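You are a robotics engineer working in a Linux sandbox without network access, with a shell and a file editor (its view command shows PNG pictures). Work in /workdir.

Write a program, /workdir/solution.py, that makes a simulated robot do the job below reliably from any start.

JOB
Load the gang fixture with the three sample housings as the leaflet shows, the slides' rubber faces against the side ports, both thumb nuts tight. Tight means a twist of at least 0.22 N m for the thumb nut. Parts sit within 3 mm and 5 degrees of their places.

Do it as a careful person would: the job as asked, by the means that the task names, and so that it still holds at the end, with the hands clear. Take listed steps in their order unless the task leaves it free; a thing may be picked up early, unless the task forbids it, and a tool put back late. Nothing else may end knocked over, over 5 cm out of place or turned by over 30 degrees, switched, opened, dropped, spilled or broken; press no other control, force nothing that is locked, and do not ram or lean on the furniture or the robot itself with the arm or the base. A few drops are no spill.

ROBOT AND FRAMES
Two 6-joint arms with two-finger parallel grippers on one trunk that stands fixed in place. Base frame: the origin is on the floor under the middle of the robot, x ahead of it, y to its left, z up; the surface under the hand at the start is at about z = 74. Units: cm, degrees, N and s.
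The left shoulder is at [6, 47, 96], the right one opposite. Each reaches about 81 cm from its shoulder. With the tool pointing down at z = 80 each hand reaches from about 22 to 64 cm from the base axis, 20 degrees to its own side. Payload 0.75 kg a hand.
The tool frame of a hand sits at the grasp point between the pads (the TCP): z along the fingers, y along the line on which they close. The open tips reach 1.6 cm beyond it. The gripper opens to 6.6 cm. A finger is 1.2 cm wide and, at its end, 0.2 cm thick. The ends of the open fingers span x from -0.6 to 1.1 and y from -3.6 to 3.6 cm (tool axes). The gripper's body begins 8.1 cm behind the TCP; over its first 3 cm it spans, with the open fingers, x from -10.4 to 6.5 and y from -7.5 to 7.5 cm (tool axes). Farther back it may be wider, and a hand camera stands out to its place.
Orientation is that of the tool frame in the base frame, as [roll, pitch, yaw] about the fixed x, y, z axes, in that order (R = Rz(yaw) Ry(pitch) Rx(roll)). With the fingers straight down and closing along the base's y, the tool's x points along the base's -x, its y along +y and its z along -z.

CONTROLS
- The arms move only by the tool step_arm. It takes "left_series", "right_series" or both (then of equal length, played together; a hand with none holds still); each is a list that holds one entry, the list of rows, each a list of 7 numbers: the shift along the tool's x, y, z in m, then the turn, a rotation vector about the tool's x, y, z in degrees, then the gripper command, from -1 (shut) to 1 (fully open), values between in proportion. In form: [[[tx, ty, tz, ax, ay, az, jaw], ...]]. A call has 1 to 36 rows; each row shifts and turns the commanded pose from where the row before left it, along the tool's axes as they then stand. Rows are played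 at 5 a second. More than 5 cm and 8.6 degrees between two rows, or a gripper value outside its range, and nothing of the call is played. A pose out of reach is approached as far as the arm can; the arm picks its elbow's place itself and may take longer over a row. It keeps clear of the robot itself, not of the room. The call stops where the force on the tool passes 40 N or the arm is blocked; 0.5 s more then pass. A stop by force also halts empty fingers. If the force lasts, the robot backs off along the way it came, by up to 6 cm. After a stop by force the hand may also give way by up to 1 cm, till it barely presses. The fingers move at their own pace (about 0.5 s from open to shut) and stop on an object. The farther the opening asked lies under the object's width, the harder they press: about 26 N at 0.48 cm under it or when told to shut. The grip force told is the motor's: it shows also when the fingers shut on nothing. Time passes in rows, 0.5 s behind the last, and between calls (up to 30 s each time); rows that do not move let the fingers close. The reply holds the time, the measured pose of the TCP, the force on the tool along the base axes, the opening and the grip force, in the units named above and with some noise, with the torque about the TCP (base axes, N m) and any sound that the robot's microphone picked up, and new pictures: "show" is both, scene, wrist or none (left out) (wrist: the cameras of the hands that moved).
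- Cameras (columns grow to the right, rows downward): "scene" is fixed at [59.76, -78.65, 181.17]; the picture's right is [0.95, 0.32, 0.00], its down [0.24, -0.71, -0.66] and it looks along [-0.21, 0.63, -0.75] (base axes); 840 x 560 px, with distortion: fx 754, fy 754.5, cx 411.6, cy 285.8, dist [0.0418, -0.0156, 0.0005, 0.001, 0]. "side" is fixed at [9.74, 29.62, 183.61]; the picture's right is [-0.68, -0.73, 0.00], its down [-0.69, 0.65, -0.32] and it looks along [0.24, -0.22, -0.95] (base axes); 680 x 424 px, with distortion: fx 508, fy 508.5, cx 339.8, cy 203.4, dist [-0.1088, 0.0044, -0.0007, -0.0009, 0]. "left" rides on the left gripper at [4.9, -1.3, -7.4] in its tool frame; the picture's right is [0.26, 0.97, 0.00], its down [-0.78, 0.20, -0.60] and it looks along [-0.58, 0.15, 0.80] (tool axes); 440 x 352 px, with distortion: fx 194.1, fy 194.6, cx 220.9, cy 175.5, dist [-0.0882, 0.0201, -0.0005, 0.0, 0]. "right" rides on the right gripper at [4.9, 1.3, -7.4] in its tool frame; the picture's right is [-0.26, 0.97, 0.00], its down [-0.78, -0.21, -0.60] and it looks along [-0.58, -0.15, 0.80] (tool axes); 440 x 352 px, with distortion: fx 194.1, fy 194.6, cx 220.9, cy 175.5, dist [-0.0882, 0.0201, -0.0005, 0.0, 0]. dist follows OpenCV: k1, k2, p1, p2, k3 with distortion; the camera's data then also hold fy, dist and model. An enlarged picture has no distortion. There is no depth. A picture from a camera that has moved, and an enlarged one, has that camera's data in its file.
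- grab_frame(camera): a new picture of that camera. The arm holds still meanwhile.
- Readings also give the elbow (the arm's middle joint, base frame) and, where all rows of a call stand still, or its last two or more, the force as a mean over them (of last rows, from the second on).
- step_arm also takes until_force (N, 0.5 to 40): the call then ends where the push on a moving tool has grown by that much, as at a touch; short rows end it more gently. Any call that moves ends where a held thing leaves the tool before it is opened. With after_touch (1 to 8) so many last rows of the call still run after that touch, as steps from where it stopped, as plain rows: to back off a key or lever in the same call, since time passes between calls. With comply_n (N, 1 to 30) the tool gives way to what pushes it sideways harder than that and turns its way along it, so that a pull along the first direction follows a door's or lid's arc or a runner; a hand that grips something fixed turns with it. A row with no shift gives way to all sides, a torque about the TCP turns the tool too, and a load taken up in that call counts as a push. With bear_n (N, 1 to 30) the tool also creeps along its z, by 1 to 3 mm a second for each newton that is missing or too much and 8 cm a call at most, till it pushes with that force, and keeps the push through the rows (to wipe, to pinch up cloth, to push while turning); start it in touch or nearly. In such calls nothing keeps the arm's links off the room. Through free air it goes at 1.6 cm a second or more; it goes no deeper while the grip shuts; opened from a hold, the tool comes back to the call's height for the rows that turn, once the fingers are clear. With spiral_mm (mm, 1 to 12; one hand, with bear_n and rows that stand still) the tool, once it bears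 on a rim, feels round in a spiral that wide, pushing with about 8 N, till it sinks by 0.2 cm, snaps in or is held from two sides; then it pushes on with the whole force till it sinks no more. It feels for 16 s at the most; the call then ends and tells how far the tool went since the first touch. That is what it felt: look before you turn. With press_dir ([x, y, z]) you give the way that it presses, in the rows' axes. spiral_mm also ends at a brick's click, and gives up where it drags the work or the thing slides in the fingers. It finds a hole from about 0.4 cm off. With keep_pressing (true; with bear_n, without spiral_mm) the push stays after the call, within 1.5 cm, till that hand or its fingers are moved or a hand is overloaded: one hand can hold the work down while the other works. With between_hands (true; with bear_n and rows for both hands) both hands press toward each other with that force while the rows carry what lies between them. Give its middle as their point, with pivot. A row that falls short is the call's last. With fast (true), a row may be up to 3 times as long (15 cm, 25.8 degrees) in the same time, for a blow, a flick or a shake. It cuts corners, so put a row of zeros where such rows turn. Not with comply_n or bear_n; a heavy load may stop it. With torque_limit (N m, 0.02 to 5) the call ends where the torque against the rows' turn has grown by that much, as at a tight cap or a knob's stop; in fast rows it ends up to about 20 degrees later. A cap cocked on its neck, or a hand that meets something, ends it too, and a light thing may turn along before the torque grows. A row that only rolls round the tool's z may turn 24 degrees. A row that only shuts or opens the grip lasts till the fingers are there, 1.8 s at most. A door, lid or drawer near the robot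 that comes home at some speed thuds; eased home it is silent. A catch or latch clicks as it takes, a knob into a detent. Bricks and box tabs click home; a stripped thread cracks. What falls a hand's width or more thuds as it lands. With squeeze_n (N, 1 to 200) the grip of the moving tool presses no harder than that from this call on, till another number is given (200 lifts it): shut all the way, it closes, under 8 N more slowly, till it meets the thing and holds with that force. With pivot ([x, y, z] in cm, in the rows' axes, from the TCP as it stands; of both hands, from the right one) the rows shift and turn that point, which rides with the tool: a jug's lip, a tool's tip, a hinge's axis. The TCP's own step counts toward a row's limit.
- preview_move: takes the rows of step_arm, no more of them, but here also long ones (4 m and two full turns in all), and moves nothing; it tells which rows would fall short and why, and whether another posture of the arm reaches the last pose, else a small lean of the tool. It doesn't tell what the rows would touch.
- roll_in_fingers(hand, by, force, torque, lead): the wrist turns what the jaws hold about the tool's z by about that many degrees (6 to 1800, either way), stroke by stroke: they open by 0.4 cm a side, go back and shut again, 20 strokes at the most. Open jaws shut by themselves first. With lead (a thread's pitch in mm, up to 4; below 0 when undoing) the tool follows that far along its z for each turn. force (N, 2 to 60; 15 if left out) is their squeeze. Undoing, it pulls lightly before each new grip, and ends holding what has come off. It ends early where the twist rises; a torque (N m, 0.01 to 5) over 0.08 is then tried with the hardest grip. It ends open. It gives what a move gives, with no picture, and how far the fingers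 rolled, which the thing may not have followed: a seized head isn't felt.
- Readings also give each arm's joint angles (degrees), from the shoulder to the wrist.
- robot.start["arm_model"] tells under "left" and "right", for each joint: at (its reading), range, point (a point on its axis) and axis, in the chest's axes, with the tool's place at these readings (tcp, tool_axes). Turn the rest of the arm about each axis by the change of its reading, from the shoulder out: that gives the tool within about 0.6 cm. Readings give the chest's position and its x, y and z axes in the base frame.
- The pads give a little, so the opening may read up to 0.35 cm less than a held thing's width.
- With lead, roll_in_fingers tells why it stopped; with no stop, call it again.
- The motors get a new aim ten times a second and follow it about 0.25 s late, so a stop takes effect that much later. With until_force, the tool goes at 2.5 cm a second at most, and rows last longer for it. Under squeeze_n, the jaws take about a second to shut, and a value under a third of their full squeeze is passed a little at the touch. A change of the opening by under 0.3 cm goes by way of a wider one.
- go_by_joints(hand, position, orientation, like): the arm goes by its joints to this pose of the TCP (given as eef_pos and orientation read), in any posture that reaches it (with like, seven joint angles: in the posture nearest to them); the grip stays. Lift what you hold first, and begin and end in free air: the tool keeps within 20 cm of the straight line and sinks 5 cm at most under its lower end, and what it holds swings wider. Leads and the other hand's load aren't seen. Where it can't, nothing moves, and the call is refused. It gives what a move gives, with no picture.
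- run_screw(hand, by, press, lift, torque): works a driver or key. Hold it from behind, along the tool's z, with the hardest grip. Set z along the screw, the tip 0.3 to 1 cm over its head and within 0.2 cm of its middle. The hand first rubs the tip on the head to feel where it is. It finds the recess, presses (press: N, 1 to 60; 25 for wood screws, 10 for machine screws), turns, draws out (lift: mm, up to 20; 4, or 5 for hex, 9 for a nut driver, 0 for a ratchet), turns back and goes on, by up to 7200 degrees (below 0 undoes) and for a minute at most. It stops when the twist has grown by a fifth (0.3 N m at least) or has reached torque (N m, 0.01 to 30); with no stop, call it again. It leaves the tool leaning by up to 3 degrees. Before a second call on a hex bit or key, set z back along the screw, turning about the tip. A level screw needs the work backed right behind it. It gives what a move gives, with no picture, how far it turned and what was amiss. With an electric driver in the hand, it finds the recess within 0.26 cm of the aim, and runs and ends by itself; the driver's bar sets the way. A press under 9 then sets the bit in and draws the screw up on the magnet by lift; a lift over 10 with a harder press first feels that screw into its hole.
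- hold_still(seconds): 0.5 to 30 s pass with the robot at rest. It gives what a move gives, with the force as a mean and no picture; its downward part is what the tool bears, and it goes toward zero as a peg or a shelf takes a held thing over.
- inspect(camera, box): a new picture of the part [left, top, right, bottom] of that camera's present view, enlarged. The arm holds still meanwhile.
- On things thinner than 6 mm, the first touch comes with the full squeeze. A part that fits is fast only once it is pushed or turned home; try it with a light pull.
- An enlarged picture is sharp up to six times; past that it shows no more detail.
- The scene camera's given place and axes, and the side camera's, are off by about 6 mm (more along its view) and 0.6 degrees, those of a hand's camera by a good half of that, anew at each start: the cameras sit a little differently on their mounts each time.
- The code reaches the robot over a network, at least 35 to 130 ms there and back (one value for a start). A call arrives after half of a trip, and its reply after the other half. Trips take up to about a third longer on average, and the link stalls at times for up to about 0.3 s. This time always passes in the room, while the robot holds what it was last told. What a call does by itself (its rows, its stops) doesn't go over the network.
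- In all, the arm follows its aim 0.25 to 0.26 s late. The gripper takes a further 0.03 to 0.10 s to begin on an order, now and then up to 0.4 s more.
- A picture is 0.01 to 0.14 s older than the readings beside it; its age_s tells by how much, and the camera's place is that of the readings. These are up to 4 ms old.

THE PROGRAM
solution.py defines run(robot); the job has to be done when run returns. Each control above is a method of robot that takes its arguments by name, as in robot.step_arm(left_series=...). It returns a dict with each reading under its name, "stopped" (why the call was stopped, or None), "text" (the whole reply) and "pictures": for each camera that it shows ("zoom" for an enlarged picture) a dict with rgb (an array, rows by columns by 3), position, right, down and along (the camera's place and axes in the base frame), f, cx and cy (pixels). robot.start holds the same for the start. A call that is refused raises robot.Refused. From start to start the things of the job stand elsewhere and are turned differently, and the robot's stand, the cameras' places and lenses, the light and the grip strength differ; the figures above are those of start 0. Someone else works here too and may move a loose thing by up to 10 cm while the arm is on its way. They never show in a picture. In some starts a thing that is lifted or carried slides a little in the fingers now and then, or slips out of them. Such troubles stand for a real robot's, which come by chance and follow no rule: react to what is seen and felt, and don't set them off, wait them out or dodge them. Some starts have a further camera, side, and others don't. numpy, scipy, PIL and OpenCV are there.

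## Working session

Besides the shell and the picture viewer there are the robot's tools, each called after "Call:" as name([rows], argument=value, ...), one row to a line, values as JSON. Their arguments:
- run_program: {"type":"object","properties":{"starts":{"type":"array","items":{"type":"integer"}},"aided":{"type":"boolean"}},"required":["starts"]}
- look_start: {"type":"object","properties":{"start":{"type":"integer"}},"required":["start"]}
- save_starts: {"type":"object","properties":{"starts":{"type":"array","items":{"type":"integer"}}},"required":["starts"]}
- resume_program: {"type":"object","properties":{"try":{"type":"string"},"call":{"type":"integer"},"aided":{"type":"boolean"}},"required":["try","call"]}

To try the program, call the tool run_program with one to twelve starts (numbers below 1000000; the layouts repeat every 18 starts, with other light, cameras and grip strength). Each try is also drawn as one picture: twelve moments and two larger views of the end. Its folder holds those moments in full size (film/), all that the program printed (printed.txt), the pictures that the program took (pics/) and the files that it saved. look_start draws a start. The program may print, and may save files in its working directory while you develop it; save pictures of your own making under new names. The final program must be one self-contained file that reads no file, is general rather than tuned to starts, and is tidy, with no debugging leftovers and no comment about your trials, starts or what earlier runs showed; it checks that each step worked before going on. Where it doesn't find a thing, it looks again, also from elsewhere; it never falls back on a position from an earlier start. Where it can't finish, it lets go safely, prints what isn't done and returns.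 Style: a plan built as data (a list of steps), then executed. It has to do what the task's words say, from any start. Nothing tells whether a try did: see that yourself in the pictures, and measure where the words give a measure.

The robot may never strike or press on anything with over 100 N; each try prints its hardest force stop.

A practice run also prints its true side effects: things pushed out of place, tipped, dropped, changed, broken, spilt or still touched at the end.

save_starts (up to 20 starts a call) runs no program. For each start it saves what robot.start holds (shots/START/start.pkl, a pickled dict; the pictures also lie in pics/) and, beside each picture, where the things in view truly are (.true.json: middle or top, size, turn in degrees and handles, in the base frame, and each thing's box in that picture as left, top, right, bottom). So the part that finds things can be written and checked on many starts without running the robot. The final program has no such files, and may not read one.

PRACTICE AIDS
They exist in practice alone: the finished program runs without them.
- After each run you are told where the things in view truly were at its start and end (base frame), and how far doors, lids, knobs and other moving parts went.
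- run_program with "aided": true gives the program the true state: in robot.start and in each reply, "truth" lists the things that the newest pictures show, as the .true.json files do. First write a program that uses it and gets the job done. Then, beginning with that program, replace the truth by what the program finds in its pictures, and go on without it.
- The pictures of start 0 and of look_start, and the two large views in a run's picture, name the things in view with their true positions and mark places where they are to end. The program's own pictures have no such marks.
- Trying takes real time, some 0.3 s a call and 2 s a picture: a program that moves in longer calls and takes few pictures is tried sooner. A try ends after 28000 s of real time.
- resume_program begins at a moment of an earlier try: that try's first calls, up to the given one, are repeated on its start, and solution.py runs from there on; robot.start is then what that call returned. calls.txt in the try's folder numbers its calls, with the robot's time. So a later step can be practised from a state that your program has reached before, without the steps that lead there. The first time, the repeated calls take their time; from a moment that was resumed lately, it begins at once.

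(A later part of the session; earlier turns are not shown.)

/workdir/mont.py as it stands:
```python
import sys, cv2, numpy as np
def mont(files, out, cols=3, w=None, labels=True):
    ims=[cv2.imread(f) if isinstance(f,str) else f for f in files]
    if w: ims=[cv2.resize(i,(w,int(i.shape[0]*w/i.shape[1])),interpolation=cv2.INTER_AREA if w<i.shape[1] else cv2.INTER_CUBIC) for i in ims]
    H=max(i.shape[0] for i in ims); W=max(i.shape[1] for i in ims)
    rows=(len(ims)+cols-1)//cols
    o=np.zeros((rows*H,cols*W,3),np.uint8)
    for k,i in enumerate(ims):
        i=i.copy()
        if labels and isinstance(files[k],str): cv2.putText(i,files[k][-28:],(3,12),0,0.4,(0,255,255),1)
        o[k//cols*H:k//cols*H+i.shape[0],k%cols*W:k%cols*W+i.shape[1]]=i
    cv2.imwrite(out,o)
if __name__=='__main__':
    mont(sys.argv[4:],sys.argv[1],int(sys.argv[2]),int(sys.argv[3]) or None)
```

View /workdir/tmp/a.png

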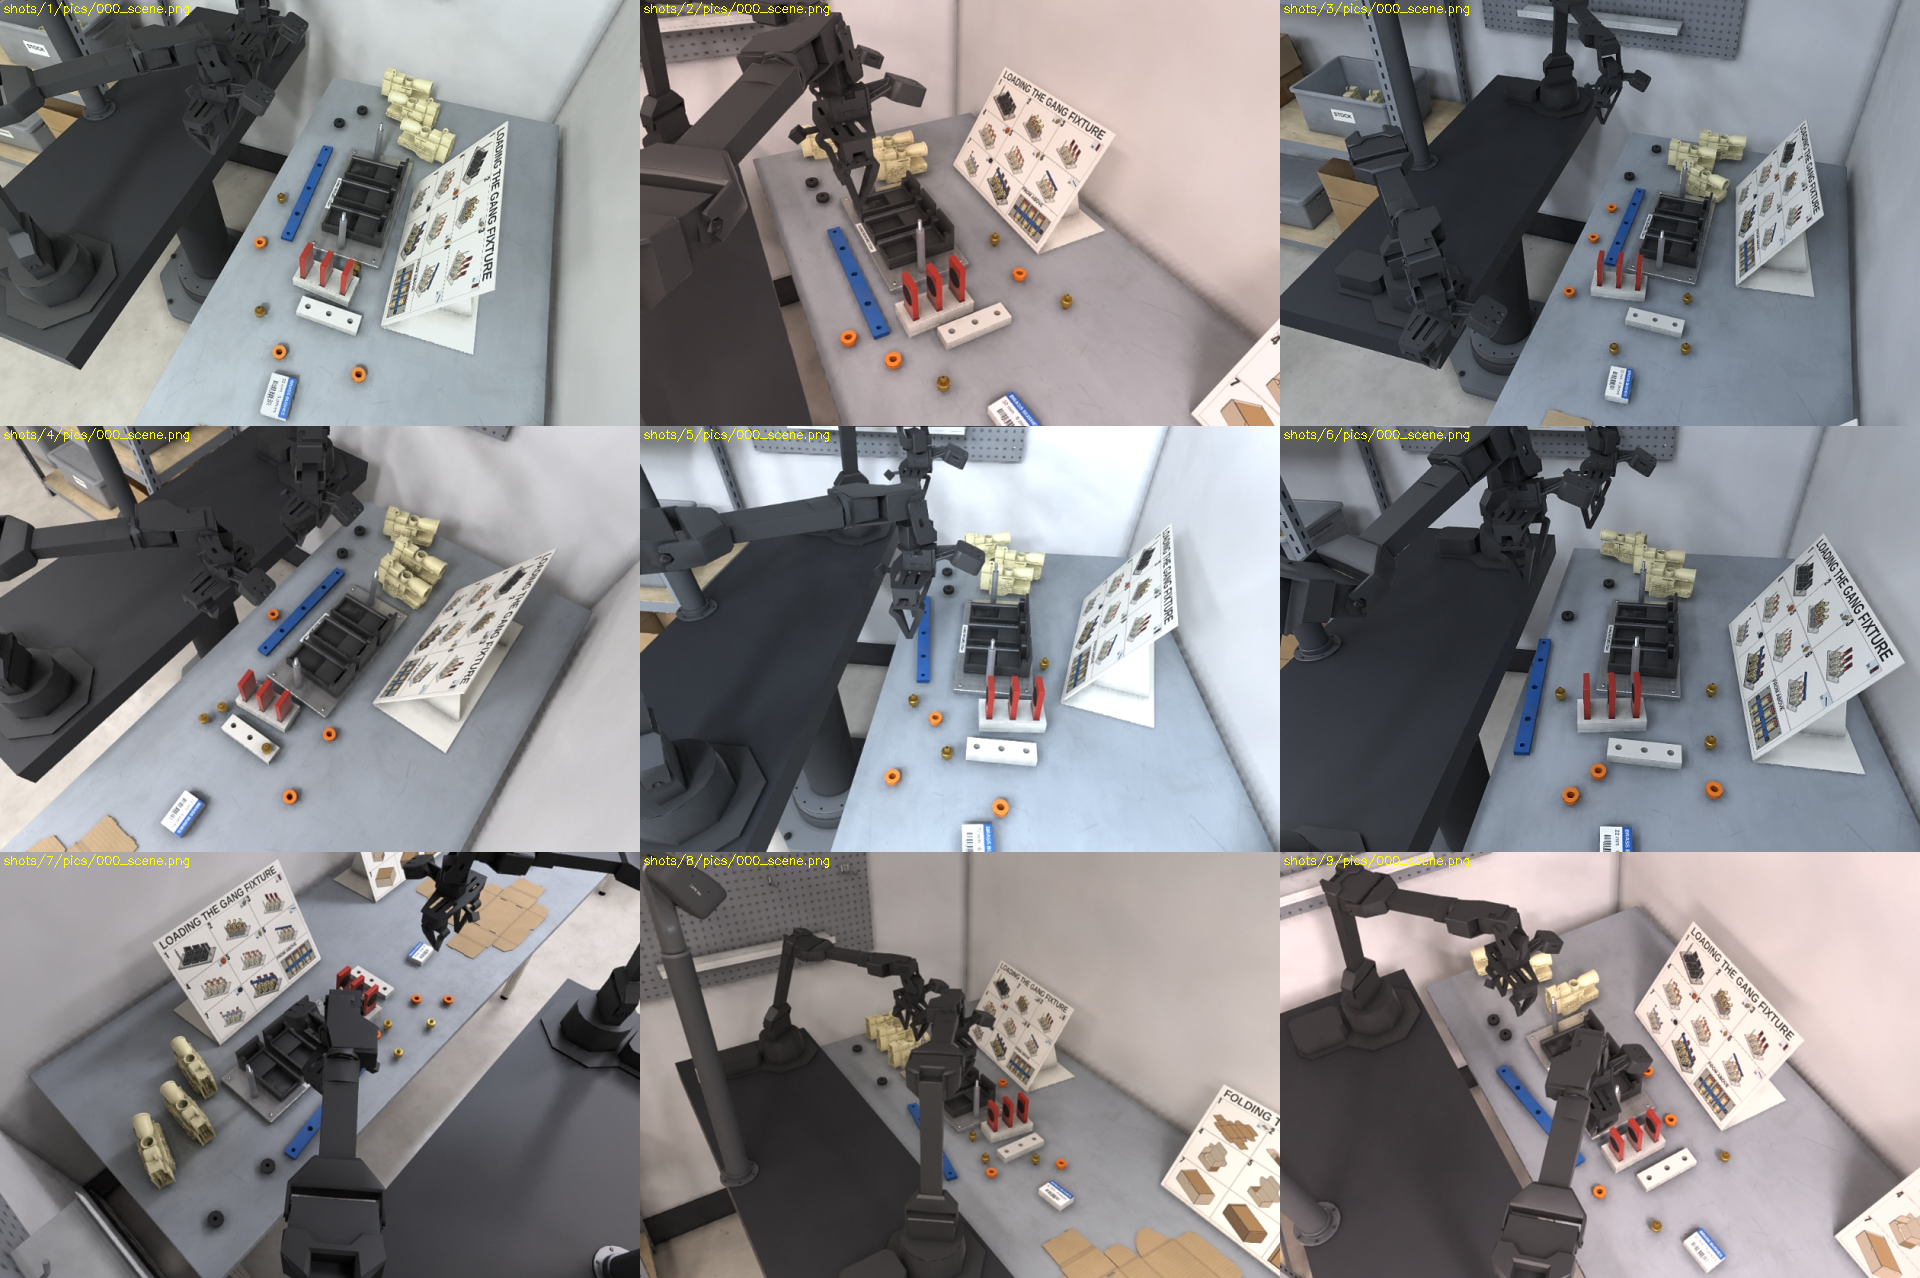

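View /workdir/tmp/b.png

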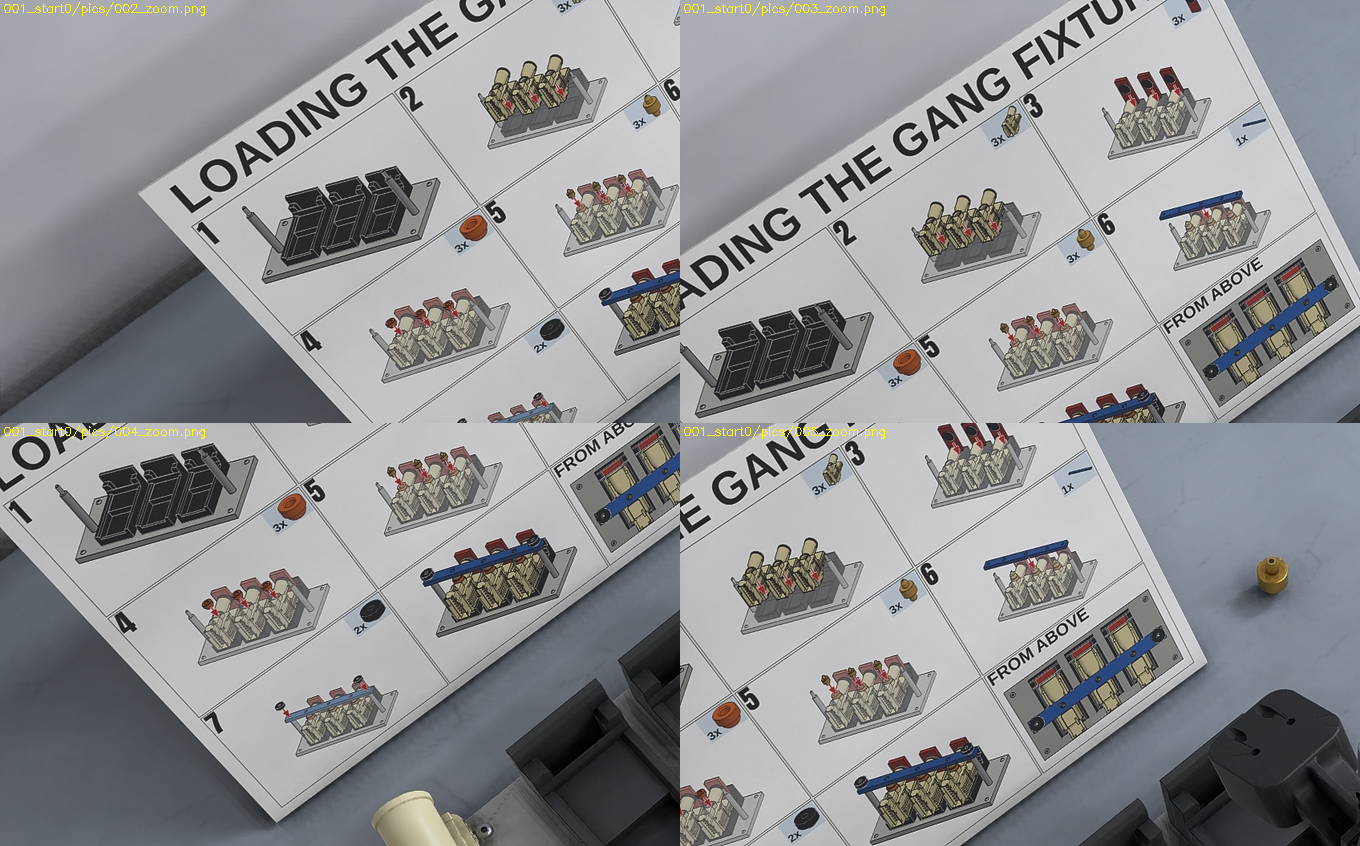

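```bash
cd /workdir; cat > tab.py <<'EOF'
import json,glob,pickle,numpy as np
for s in range(18):
    th={}
    for f in glob.glob(f'shots/{s}/pics/*.true.json'):
        for t in json.load(open(f))['things']:
            th[(t['name'],tuple(t['centre']))]=t
    st=pickle.load(open(f'shots/{s}/start.pkl','rb'))
    print('==',s, st['left_eef_pos'],st['right_eef_pos'], 'scene',st['pictures']['scene']['position'],st['pictures']['scene']['f'],'side',st['pictures']['side']['position'],st['pictures']['side']['f'], st['pictures']['left']['f'])
    names=sorted(set(k[0] for k in th))
    for n in names:
        print('  ',n[-7:],' '.join(f"({t['centre'][0]},{t['centre'][1]},{t['centre'][2]}|{t['yaw']:.0f}{'' if not t['tilt'] else 'T%d'%t['tilt']})" for k,t in sorted(th.items()) if k[0]==n))
print(st['pictures']['left'].keys())
EOF
python3 tab.py
python3 mont.py tmp/a.png 3 640 shots/{1,2,3,4,5,6,7,8,9}/pics/000_side.png
```

```text
== 0 [27.32, 9.58, 106.77] [26.52, -11.6, 109.13] scene [ 59.76 -78.65 181.17] 754.0 side [  9.74  29.62 183.61] 508.0 194.1
   g slide (35.0,-14.3,79.9|-89) (39.8,-14.2,79.9|-89) (44.6,-14.2,79.9|-89)
   amp bar (33.5,10.1,74.6|-92)
   housing (45.9,54.2,79.2|1) (48.3,44.1,79.2|-173) (49.6,31.9,79.2|170)
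    sleeve (27.8,-2.7,74.9|-15) (28.8,-10.3,74.9|-6) (52.1,-15.1,74.9|171)
    holder (39.9,-14.2,75.5|-89)
    nipple (34.6,-29.0,75.8|-110) (35.5,-21.6,75.8|15) (64.6,-12.3,75.8|161)
   umb nut (33.9,34.8,74.9|-1) (33.9,45.8,74.9|168)
== 1 [28.25, 6.16, 104.68] [30.88, -17.18, 105.06] scene [ 70.66 -69.52 161.75] 561.5 side [ 33.15 -96.81 114.27] 491.2 194.1
   g slide (50.9,-24.2,79.9|-95) (55.7,-24.6,79.9|-95) (60.5,-25.0,79.9|-95)
   amp bar (42.0,0.4,74.6|-88)
   housing (57.0,46.8,79.2|174) (60.9,36.8,79.2|-13) (67.3,25.6,79.2|-16)
    sleeve (37.2,-20.3,74.9|-130) (52.3,-43.2,74.9|135) (68.7,-41.8,74.9|145)
    holder (55.7,-24.6,75.5|-95)
    nipple (36.7,-5.9,75.8|-167) (44.9,-36.7,75.8|54) (60.8,-19.0,75.1|9T90)
   umb nut (41.3,28.0,74.9|-116) (46.1,35.9,74.9|-27)
== 2 [37.46, 18.43, 101.56] [30.94, -17.09, 108.82] scene [ 18.45 -70.81 144.33] 617.0 side [ -14.26 -145.83  143.9 ] 542.4 194.1
   g slide (39.1,-15.3,79.9|-89) (43.9,-15.2,79.9|-89) (48.7,-15.1,79.9|-89)
   amp bar (33.0,0.9,74.6|-91)
   housing (42.3,54.6,79.2|174) (55.8,41.4,79.2|177) (56.6,33.7,79.2|176)
    sleeve (27.1,-14.6,74.9|22) (32.6,-22.6,74.9|138) (63.8,-14.6,74.9|129)
    holder (44.0,-15.2,75.5|-89)
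    nipple (38.2,-30.9,75.8|-173) (64.6,-3.2,75.8|43) (67.4,-25.5,75.8|-118)
   umb nut (33.6,39.3,74.9|30) (34.3,31.1,74.9|-37)
== 3 [32.31, 14.35, 101.65] [31.43, -72.92, 106.21] scene [  72.29 -120.97  182.56] 754.0 side [-35.98  46.2  135.61] 482.0 194.1
   g slide (43.0,-24.3,79.9|-81) (47.7,-23.6,79.9|-81) (52.5,-22.9,79.9|-81)Traceback (most recent call last):
  File "/workdir/tab.py", line 11, in <module>
    print('  ',n[-7:],' '.join(f"({t['centre'][0]},{t['centre'][1]},{t['centre'][2]}|{t['yaw']:.0f}{'' if not t['tilt'] else 'T%d'%t['tilt']})" for k,t in sorted(th.items()) if k[0]==n))
                      ~~~~~~~~^^^^^^^^^^^^^^^^^^^^^^^^^^^^^^^^^^^^^^^^^^^^^^^^^^^^^^^^^^^^^^^^^^^^^^^^^^^^^^^^^^^^^^^^^^^^^^^^^^^^^^^^^^^^^^^^^^^^^^^^^^^^^^^^^^^^^^^^^^^^^^^^^^^^^^^^^^^
  File "/workdir/tab.py", line 11, in <genexpr>
    print('  ',n[-7:],' '.join(f"({t['centre'][0]},{t['centre'][1]},{t['centre'][2]}|{t['yaw']:.0f}{'' if not t['tilt'] else 'T%d'%t['tilt']})" for k,t in sorted(th.items()) if k[0]==n))
                                                                                      ~^^^^^^^
KeyError: 'yaw'
```

View /workdir/tmp/a.png

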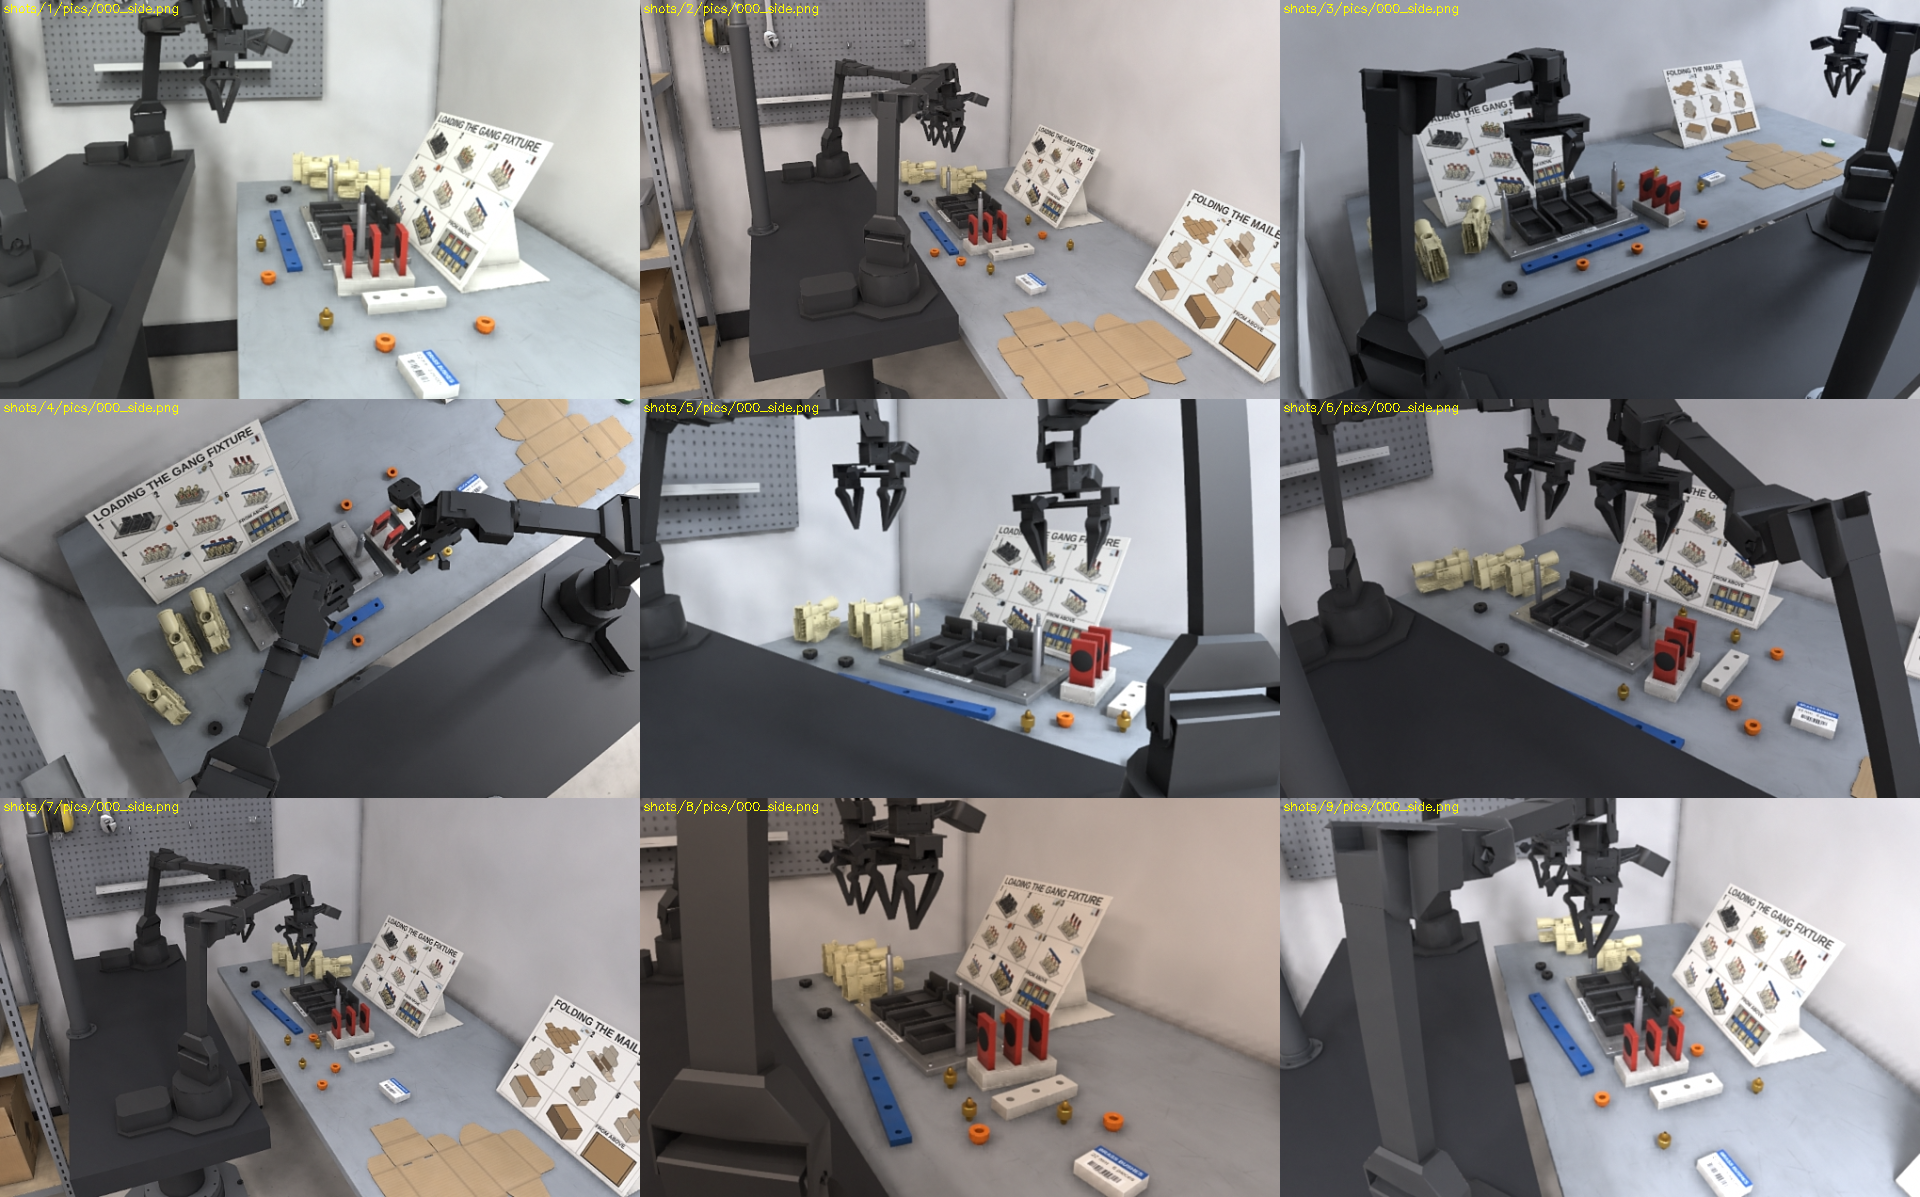

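```bash
cd /workdir; sed -i "s/t\['yaw'\]:.0f/t.get('yaw',999):.0f/; s/not t\['tilt'\]/not t.get('tilt')/" tab.py; python3 tab.py | cut -c1-200
```

```text
== 0 [27.32, 9.58, 106.77] [26.52, -11.6, 109.13] scene [ 59.76 -78.65 181.17] 754.0 side [  9.74  29.62 183.61] 508.0 194.1
   g slide (35.0,-14.3,79.9|-89) (39.8,-14.2,79.9|-89) (44.6,-14.2,79.9|-89)
   amp bar (33.5,10.1,74.6|-92)
   housing (45.9,54.2,79.2|1) (48.3,44.1,79.2|-173) (49.6,31.9,79.2|170)
    sleeve (27.8,-2.7,74.9|-15) (28.8,-10.3,74.9|-6) (52.1,-15.1,74.9|171)
    holder (39.9,-14.2,75.5|-89)
    nipple (34.6,-29.0,75.8|-110) (35.5,-21.6,75.8|15) (64.6,-12.3,75.8|161)
   umb nut (33.9,34.8,74.9|-1) (33.9,45.8,74.9|168)
== 1 [28.25, 6.16, 104.68] [30.88, -17.18, 105.06] scene [ 70.66 -69.52 161.75] 561.5 side [ 33.15 -96.81 114.27] 491.2 194.1
   g slide (50.9,-24.2,79.9|-95) (55.7,-24.6,79.9|-95) (60.5,-25.0,79.9|-95)
   amp bar (42.0,0.4,74.6|-88)
   housing (57.0,46.8,79.2|174) (60.9,36.8,79.2|-13) (67.3,25.6,79.2|-16)
    sleeve (37.2,-20.3,74.9|-130) (52.3,-43.2,74.9|135) (68.7,-41.8,74.9|145)
    holder (55.7,-24.6,75.5|-95)
    nipple (36.7,-5.9,75.8|-167) (44.9,-36.7,75.8|54) (60.8,-19.0,75.1|9T90)
   umb nut (41.3,28.0,74.9|-116) (46.1,35.9,74.9|-27)
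== 2 [37.46, 18.43, 101.56] [30.94, -17.09, 108.82] scene [ 18.45 -70.81 144.33] 617.0 side [ -14.26 -145.83  143.9 ] 542.4 194.1
   g slide (39.1,-15.3,79.9|-89) (43.9,-15.2,79.9|-89) (48.7,-15.1,79.9|-89)
   amp bar (33.0,0.9,74.6|-91)
   housing (42.3,54.6,79.2|174) (55.8,41.4,79.2|177) (56.6,33.7,79.2|176)
    sleeve (27.1,-14.6,74.9|22) (32.6,-22.6,74.9|138) (63.8,-14.6,74.9|129)
    holder (44.0,-15.2,75.5|-89)
    nipple (38.2,-30.9,75.8|-173) (64.6,-3.2,75.8|43) (67.4,-25.5,75.8|-118)
   umb nut (33.6,39.3,74.9|30) (34.3,31.1,74.9|-37)
== 3 [32.31, 14.35, 101.65] [31.43, -72.92, 106.21] scene [  72.29 -120.97  182.56] 754.0 side [-35.98  46.2  135.61] 482.0 194.1
   g slide (43.0,-24.3,79.9|-81) (47.7,-23.6,79.9|-81) (52.5,-22.9,79.9|-81)
   ont ear (39.2,-72.1,74.1|999)
   amp bar (43.0,1.0,74.6|-90)
   housing (55.5,35.1,79.2|180) (61.3,22.7,79.2|154) (63.5,44.2,79.2|-175)
    sleeve (36.0,-8.1,74.9|8) (36.3,-29.2,74.9|163) (37.2,6.1,74.9|137)
    nipple (52.0,-42.9,75.8|164) (65.1,-22.9,75.8|-76) (67.4,-38.0,75.8|66)
   umb nut (37.9,23.2,74.9|5) (42.6,41.1,74.9|-105)
== 4 [33.54, 11.3, 101.51] [32.71, -13.23, 101.59] scene [ 75.51 -42.69 167.89] 555.5 side [ 17.58  20.01 187.7 ] 499.2 194.1
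   g slide (38.9,-18.4,79.9|-83) (43.6,-17.8,79.9|-83) (48.4,-17.2,79.9|-83)
   amp bar (32.6,9.3,74.6|90)
   housing (40.7,49.2,79.2|-163) (49.4,38.8,79.2|177) (50.1,30.3,79.2|172)
    sleeve (27.7,2.6,74.9|7) (59.1,-14.6,74.9|-105) (60.7,-30.3,74.9|43)
    holder (43.7,-17.8,75.5|-83)
    nipple (34.4,-29.2,75.8|1) (35.8,-24.7,75.8|-82) (50.5,-25.8,76.6|45)
   umb nut (28.1,42.1,74.9|-7) (29.3,31.6,74.9|-124)
== 5 [32.38, 14.32, 105.63] [36.56, -20.08, 101.66] scene [ 49.44 -75.93 144.79] 542.9 side [-30.04 -50.68 112.15] 542.4 194.1
   g slide (51.1,-18.6,79.9|-85) (55.9,-18.2,79.9|-85) (60.7,-17.8,79.9|-85)
   amp bar (33.3,7.3,74.6|-82)
    holder (54.0,-27.0,75.0|-90)
   housing (47.8,50.1,79.2|-162) (54.5,30.7,79.2|174) (58.2,39.6,79.2|173)
    sleeve (34.1,-34.9,74.9|-89) (40.2,-20.5,74.9|-146) (54.1,-38.7,74.9|85)
    nipple (34.8,-16.6,75.8|-20) (43.6,-29.1,75.8|99) (63.9,-1.9,75.8|-106)
   umb nut (36.0,38.2,74.9|147) (37.5,28.2,74.9|-5)
== 6 [34.69, 23.39, 105.66] [28.49, -4.19, 108.47] scene [ 46.75 -62.57 142.04] 568.8 side [-28.13 -38.97 133.86] 514.6 194.1
   g slide (37.2,-4.6,79.9|-81) (41.9,-3.9,79.9|-81) (46.7,-3.1,79.9|-81)
   amp bar (24.6,2.3,74.6|-85)
   housing (38.7,65.3,79.2|-18) (50.3,55.4,79.2|174) (52.9,45.2,79.2|170)
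    sleeve (37.0,-22.6,74.9|-33) (41.1,-17.3,74.9|-74) (61.2,-18.3,74.9|91)
    holder (42.0,-3.8,75.5|-81)
    nipple (30.7,0.3,75.8|149) (61.2,-8.6,75.8|-55) (62.5,5.5,75.8|88)
   umb nut (27.0,29.5,74.9|-127) (36.1,47.1,74.9|180)
== 7 [33.28, 11.82, 101.54] [38.5, -26.02, 107.06] scene [  8.43  44.75 168.44] 576.6 side [  -6.43 -144.18  159.8 ] 542.4 194.1
   g slide (51.9,-22.0,79.9|-92) (56.7,-22.1,79.9|-92) (61.5,-22.2,79.9|-92)
   amp bar (41.3,4.8,74.6|97)
   housing (60.7,41.8,79.2|160) (62.5,31.0,79.2|175) (71.2,22.2,79.2|169)
    sleeve (38.9,-41.0,74.9|-138) (45.5,-35.3,74.9|156) (46.1,-17.8,74.9|-7)
    holder (56.7,-22.1,75.5|-92)
    nipple (37.3,-30.4,75.8|-106) (37.8,-16.8,75.8|-74) (45.6,-22.4,75.8|-75)
   umb nut (40.5,41.9,74.9|175) (40.8,26.8,74.9|-54)
== 8 [33.59, 10.88, 101.56] [31.78, -15.44, 103.71] scene [ -31.61 -114.51  182.09] 754.0 side [  5.36 -73.58 115.32] 532.9 194.1
   g slide (46.1,-12.5,79.9|-99) (50.8,-13.2,79.9|-99) (55.6,-13.9,79.9|-99)
   amp bar (29.9,-5.0,74.6|79)
   housing (45.1,34.8,79.2|-174) (46.3,45.9,79.2|180) (46.4,55.6,79.2|-173)
    sleeve (36.2,-26.0,74.9|167) (53.9,-33.3,74.9|82) (63.2,5.6,74.9|-109)
    holder (50.9,-13.2,75.5|-99)
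    nipple (37.7,-21.1,75.8|-77) (39.9,-11.7,75.8|101) (48.9,-28.7,75.8|-24)
   umb nut (30.8,27.5,74.9|-43) (32.5,50.3,74.9|16)
== 9 [32.1, 14.88, 105.59] [31.24, -16.52, 106.21] scene [  6.3  -65.37 195.62] 754.0 side [ 14.89 -72.97 131.12] 447.4 194.1
   g slide (40.6,-13.5,79.9|-90) (45.4,-13.4,79.9|-90) (50.2,-13.4,79.9|-90)
   amp bar (30.5,6.2,74.6|-82)
   housing (43.5,57.3,79.2|-6) (47.8,47.9,79.2|171) (55.2,33.8,79.2|-177)
    sleeve (33.0,-19.2,74.9|-169) (57.0,-11.8,74.9|171) (60.0,3.0,74.9|29)
    holder (45.5,-13.4,75.5|-90)
    nipple (39.4,-32.2,75.8|167) (60.1,7.9,75.1|113T90) (62.1,-26.2,75.8|58)
   umb nut (33.1,38.5,74.9|-178) (33.7,32.1,74.9|-80)
== 10 [36.07, 21.18, 104.53] [31.96, -15.02, 101.62] scene [ -15.14 -104.43  216.62] 754.0 side [ 26.84 -85.01 127.86] 467.9 194.1
   g slide (37.1,-17.6,79.9|-100) (41.9,-18.4,79.9|-100) (46.6,-19.2,79.9|-100)
   amp bar (36.4,7.6,74.6|-93)
   housing (49.6,29.8,79.2|-169) (55.4,50.5,79.2|-178) (56.6,39.2,79.2|176)
    sleeve (30.2,8.7,74.9|-161) (31.0,-13.5,74.9|-3) (40.3,-29.1,74.9|8)
    holder (41.9,-18.4,75.5|-100)
    nipple (30.8,-20.2,75.8|77) (58.4,-37.9,75.8|26) (66.4,-5.8,75.8|-77)
   umb nut (34.0,30.3,74.9|18) (35.9,41.1,74.9|-8)
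== 11 [27.85, 7.68, 106.65] [29.65, -19.34, 112.31] scene [ 10.05 -70.91 141.49] 606.7 side [ -28.74 -138.19  150.67] 542.4 194.1
   g slide (54.3,-23.9,79.9|-97) (59.0,-24.5,79.9|-97) (63.8,-25.0,79.9|-97)
   amp bar (39.1,6.3,74.6|-94)
   housing (56.1,24.1,79.2|-157) (59.0,34.3,79.2|177) (61.4,46.4,79.2|180)
    sleeve (43.8,-27.3,74.9|-106) (47.6,-42.1,74.9|-86) (71.5,-18.1,74.9|127)
    nipple (36.8,-22.4,75.8|-64) (57.8,-43.1,75.8|166) (72.3,-23.0,75.8|105)
   umb nut (39.7,33.7,74.9|-128) (47.9,36.4,74.9|175)
== 12 [26.69, 11.27, 107.13] [31.31, -16.34, 105.0] scene [ 11.45 -94.48 181.31] 754.0 side [  4.68 -84.42 122.56] 535.7 194.1
   g slide (37.2,-19.8,79.9|-83) (42.0,-19.3,79.9|-83) (46.7,-18.7,79.9|-83)
   amp bar (24.4,14.6,74.6|-73)
   housing (46.7,49.3,79.2|-6) (50.0,30.0,79.2|-178) (51.5,39.2,79.2|178)
    sleeve (30.2,-13.1,74.9|-151) (54.2,-17.4,74.9|50) (62.8,-21.9,74.9|-89)
    holder (42.0,-19.2,75.5|-83)
    nipple (27.6,-28.3,75.8|-143) (28.6,-34.4,75.8|22) (33.9,-34.4,75.8|116)
   umb nut (27.2,37.0,74.9|-108) (37.2,33.7,74.9|116)
== 13 [33.04, 12.58, 101.57] [33.15, -12.17, 104.08] scene [ 13.13 -65.87 191.33] 754.0 side [ 67.62 -61.95 133.97] 438.9 194.1
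   g slide (40.4,-11.8,79.9|-92) (45.2,-12.0,79.9|-92) (50.0,-12.2,79.9|-92)
   amp bar (29.8,13.5,74.6|-99)
   housing (46.0,57.2,79.2|-170) (48.1,32.8,79.2|141) (54.4,47.8,79.2|-170)
    sleeve (28.3,-8.0,74.9|74) (30.1,-17.2,74.9|-120) (59.4,-10.5,74.9|107)
    holder (45.3,-12.0,75.5|-92)
    nipple (59.2,-20.7,75.8|-180) (61.5,5.7,75.8|97) (62.4,1.0,75.8|105)
   umb nut (28.3,45.7,74.9|-12) (34.1,34.5,74.9|154)
== 14 [28.01, 7.23, 107.46] [36.66, -19.95, 101.64] scene [ 91.06 -63.83 144.51] 575.9 side [ -1.78 -78.32 108.92] 542.4 194.1
   g slide (48.4,-24.8,79.9|-85) (53.2,-24.3,79.9|-85) (58.0,-23.9,79.9|-85)
   amp bar (42.8,-1.2,74.6|-90)
   housing (55.5,25.1,79.2|-174) (57.3,43.1,79.2|177) (62.7,34.0,79.2|177)
    sleeve (35.1,-20.3,74.9|-112) (37.1,-1.3,74.9|79) (59.4,-38.6,74.9|27)
    holder (53.3,-24.3,75.5|-85)
    nipple (40.2,-23.5,75.8|-105) (46.4,-34.6,75.8|-37) (63.6,-23.6,75.8|149)
   umb nut (36.6,27.2,74.9|55) (44.5,39.0,74.9|-1)
== 15 [31.47, 16.1, 106.69] [27.04, -10.22, 107.39] scene [ 44.91 -90.11 176.54] 754.0 side [ -33.32 -129.08  157.6 ] 542.4 194.1
   g slide (42.9,-13.2,79.9|-86) (47.7,-12.8,79.9|-86) (52.5,-12.5,79.9|-86)
   amp bar (34.8,21.6,74.6|-87)
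   housing (38.5,52.6,79.2|171) (48.1,34.3,79.2|176) (49.6,43.2,79.2|-172)
    sleeve (29.0,-12.9,74.9|15) (43.4,-33.5,74.9|-6) (64.8,-10.5,74.9|-145)
    holder (47.7,-12.8,75.5|-86)
    nipple (31.4,0.2,75.8|-60) (36.7,-16.6,75.8|-97) (60.1,-5.5,75.8|104)
   umb nut (27.9,34.9,74.9|123) (30.4,43.4,74.9|-113)
== 16 [36.97, 19.38, 101.57] [26.57, -11.55, 107.6] scene [ 30.75 -69.48 145.02] 570.1 side [  39.11 -154.61  135.07] 542.4 194.1
   g slide (44.6,-14.0,79.9|-84) (49.4,-13.5,79.9|-84) (54.2,-13.0,79.9|-84)
   amp bar (24.8,11.7,74.6|-91)
   housing (49.3,33.4,79.2|-18) (51.2,43.9,79.2|179) (68.4,48.7,79.2|147)
    sleeve (37.3,-13.8,74.9|-5) (49.7,-33.0,74.9|148) (69.8,-17.4,74.9|-171)
    holder (49.4,-13.5,75.5|-84)
    nipple (32.3,-13.8,75.8|-92) (33.1,-9.1,75.8|142) (38.2,-23.2,75.8|25)
   umb nut (29.4,37.4,74.9|128) (32.4,24.3,74.9|124)
== 17 [32.63, 13.72, 101.58] [32.28, -14.33, 104.58] scene [  7.4  -64.93 199.76] 754.0 side [ 70.6  -71.53 130.62] 430.8 194.1
   g slide (39.7,-19.6,79.9|-82) (44.5,-18.9,79.9|-82) (49.2,-18.2,79.9|-82)
   amp bar (23.4,7.4,74.6|-80)
   housing (44.2,31.0,79.2|-175) (48.3,38.8,79.2|177) (55.1,49.1,79.2|155)
    sleeve (35.0,-33.1,74.9|-160) (60.9,-20.8,74.9|102) (61.1,-26.5,74.9|84)
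    holder (44.5,-18.9,75.5|-82)
    nipple (29.3,-20.8,75.9|-58) (32.1,-19.9,75.1|105T90) (52.2,-9.4,75.8|62)
   umb nut (28.1,32.4,74.9|77) (31.3,40.5,74.9|0)
dict_keys(['position', 'right', 'down', 'along', 'f', 'cx', 'cy', 'fy', 'dist', 'model', 'age_s', 'rgb'])
```

View /workdir/runs/001_start0/film.png

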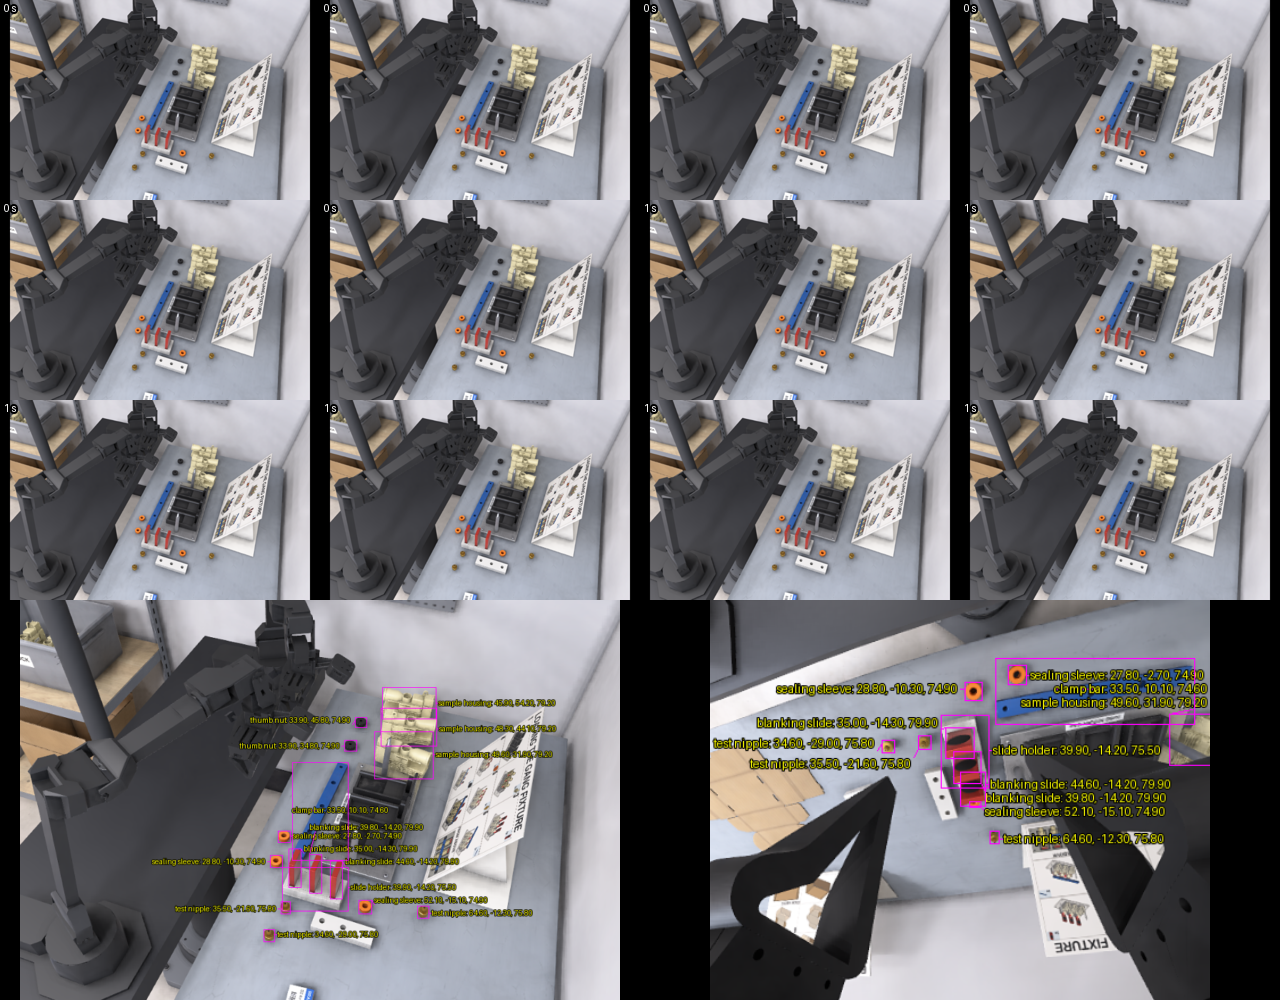

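```bash
cd /workdir; cat runs/001_start0/calls.txt; python3 - <<'EOF'
import json,glob
seen={}
for f in glob.glob('shots/*/pics/*.true.json'):
    for t in json.load(open(f))['things']:
        k=(t['name'],tuple(t.get('size',[])))
        if k not in seen: seen[k]=t; print(f,t)
EOF
python3 mont.py tmp/a.png 4 0 shots/{1,4,9,17}/pics/000_left.png shots/{1,4,9,17}/pics/000_right.png; pip list 2>/dev/null | head -60; which gcc g++ cc
```

```text
1 0.1 s inspect
2 0.2 s inspect
3 0.3 s inspect
4 0.3 s inspect
5 0.4 s inspect
6 0.5 s inspect
7 0.6 s inspect
8 0.7 s inspect
9 0.8 s inspect
10 0.9 s inspect
shots/3/pics/000_side.true.json {'name': 'sample housing', 'centre': [61.3, 22.7, 79.2], 'size': [14.8, 5.2, 10.4], 'yaw': 154.0, 'tilt': 0, 'foot_top_z': [74.0, 84.4], 'box': [193, 207, 224, 270]}
shots/3/pics/000_side.true.json {'name': 'blanking slide', 'centre': [43.0, -24.3, 79.9], 'size': [4.4, 1.3, 10.6], 'yaw': -81.0, 'tilt': 0, 'foot_top_z': [74.6, 85.2], 'box': [409, 192, 426, 229]}
shots/3/pics/000_side.true.json {'name': 'sealing sleeve', 'centre': [36.0, -8.1, 74.9], 'size': [2.8, 2.8, 1.9], 'yaw': 8.0, 'tilt': 0, 'foot_top_z': [74.0, 75.8], 'box': [373, 258, 386, 270]}
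shots/3/pics/000_side.true.json {'name': 'test nipple', 'centre': [65.1, -22.9, 75.8], 'size': [2.2, 2.2, 3.7], 'yaw': -76.0, 'tilt': 0, 'foot_top_z': [74.0, 77.7], 'box': [358, 190, 366, 203]}
shots/3/pics/000_side.true.json {'name': 'clamp bar', 'centre': [43.0, 1.0, 74.6], 'size': [34.0, 3.0, 1.2], 'yaw': -90.0, 'tilt': 0, 'foot_top_z': [74.0, 75.2], 'box': [255, 238, 393, 292]}
shots/3/pics/000_side.true.json {'name': 'thumb nut', 'centre': [37.9, 23.2, 74.9], 'size': [3.4, 3.4, 1.8], 'yaw': 5.0, 'tilt': 0, 'foot_top_z': [74.0, 75.8], 'box': [235, 299, 253, 313]}
shots/3/pics/000_side.true.json {'name': 'brown mailer left front ear', 'centre': [39.2, -72.1, 74.1], 'handles': [[39.6, -70.3, 74.1]], 'moves': 'turns', 'axis': [1.0, 0.0, 0.0], 'pivot': [39.0, -74.5, 74.1], 'now': -0.0, 'shut_open': [90.0, 0.0], 'box': [535, 191, 562, 202]}
shots/8/pics/000_side.true.json {'name': 'slide holder', 'centre': [50.9, -13.2, 75.5], 'size': [6.4, 13.6, 3.0], 'yaw': -99.0, 'tilt': 0, 'foot_top_z': [74.0, 77.0], 'box': [348, 265, 443, 312]}
shots/5/pics/000_side.true.json {'name': 'nipple holder', 'centre': [54.0, -27.0, 75.0], 'size': [4.0, 13.6, 2.0], 'yaw': -90.0, 'tilt': 0, 'foot_top_z': [74.0, 76.0], 'box': [495, 299, 538, 341]}which: no gcc in (/usr/local/sbin:/usr/local/bin:/usr/sbin:/usr/bin:/sbin:/bin)
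which: no g++ in (/usr/local/sbin:/usr/local/bin:/usr/sbin:/usr/bin:/sbin:/bin)
which: no cc in (/usr/local/sbin:/usr/local/bin:/usr/sbin:/usr/bin:/sbin:/bin)
```

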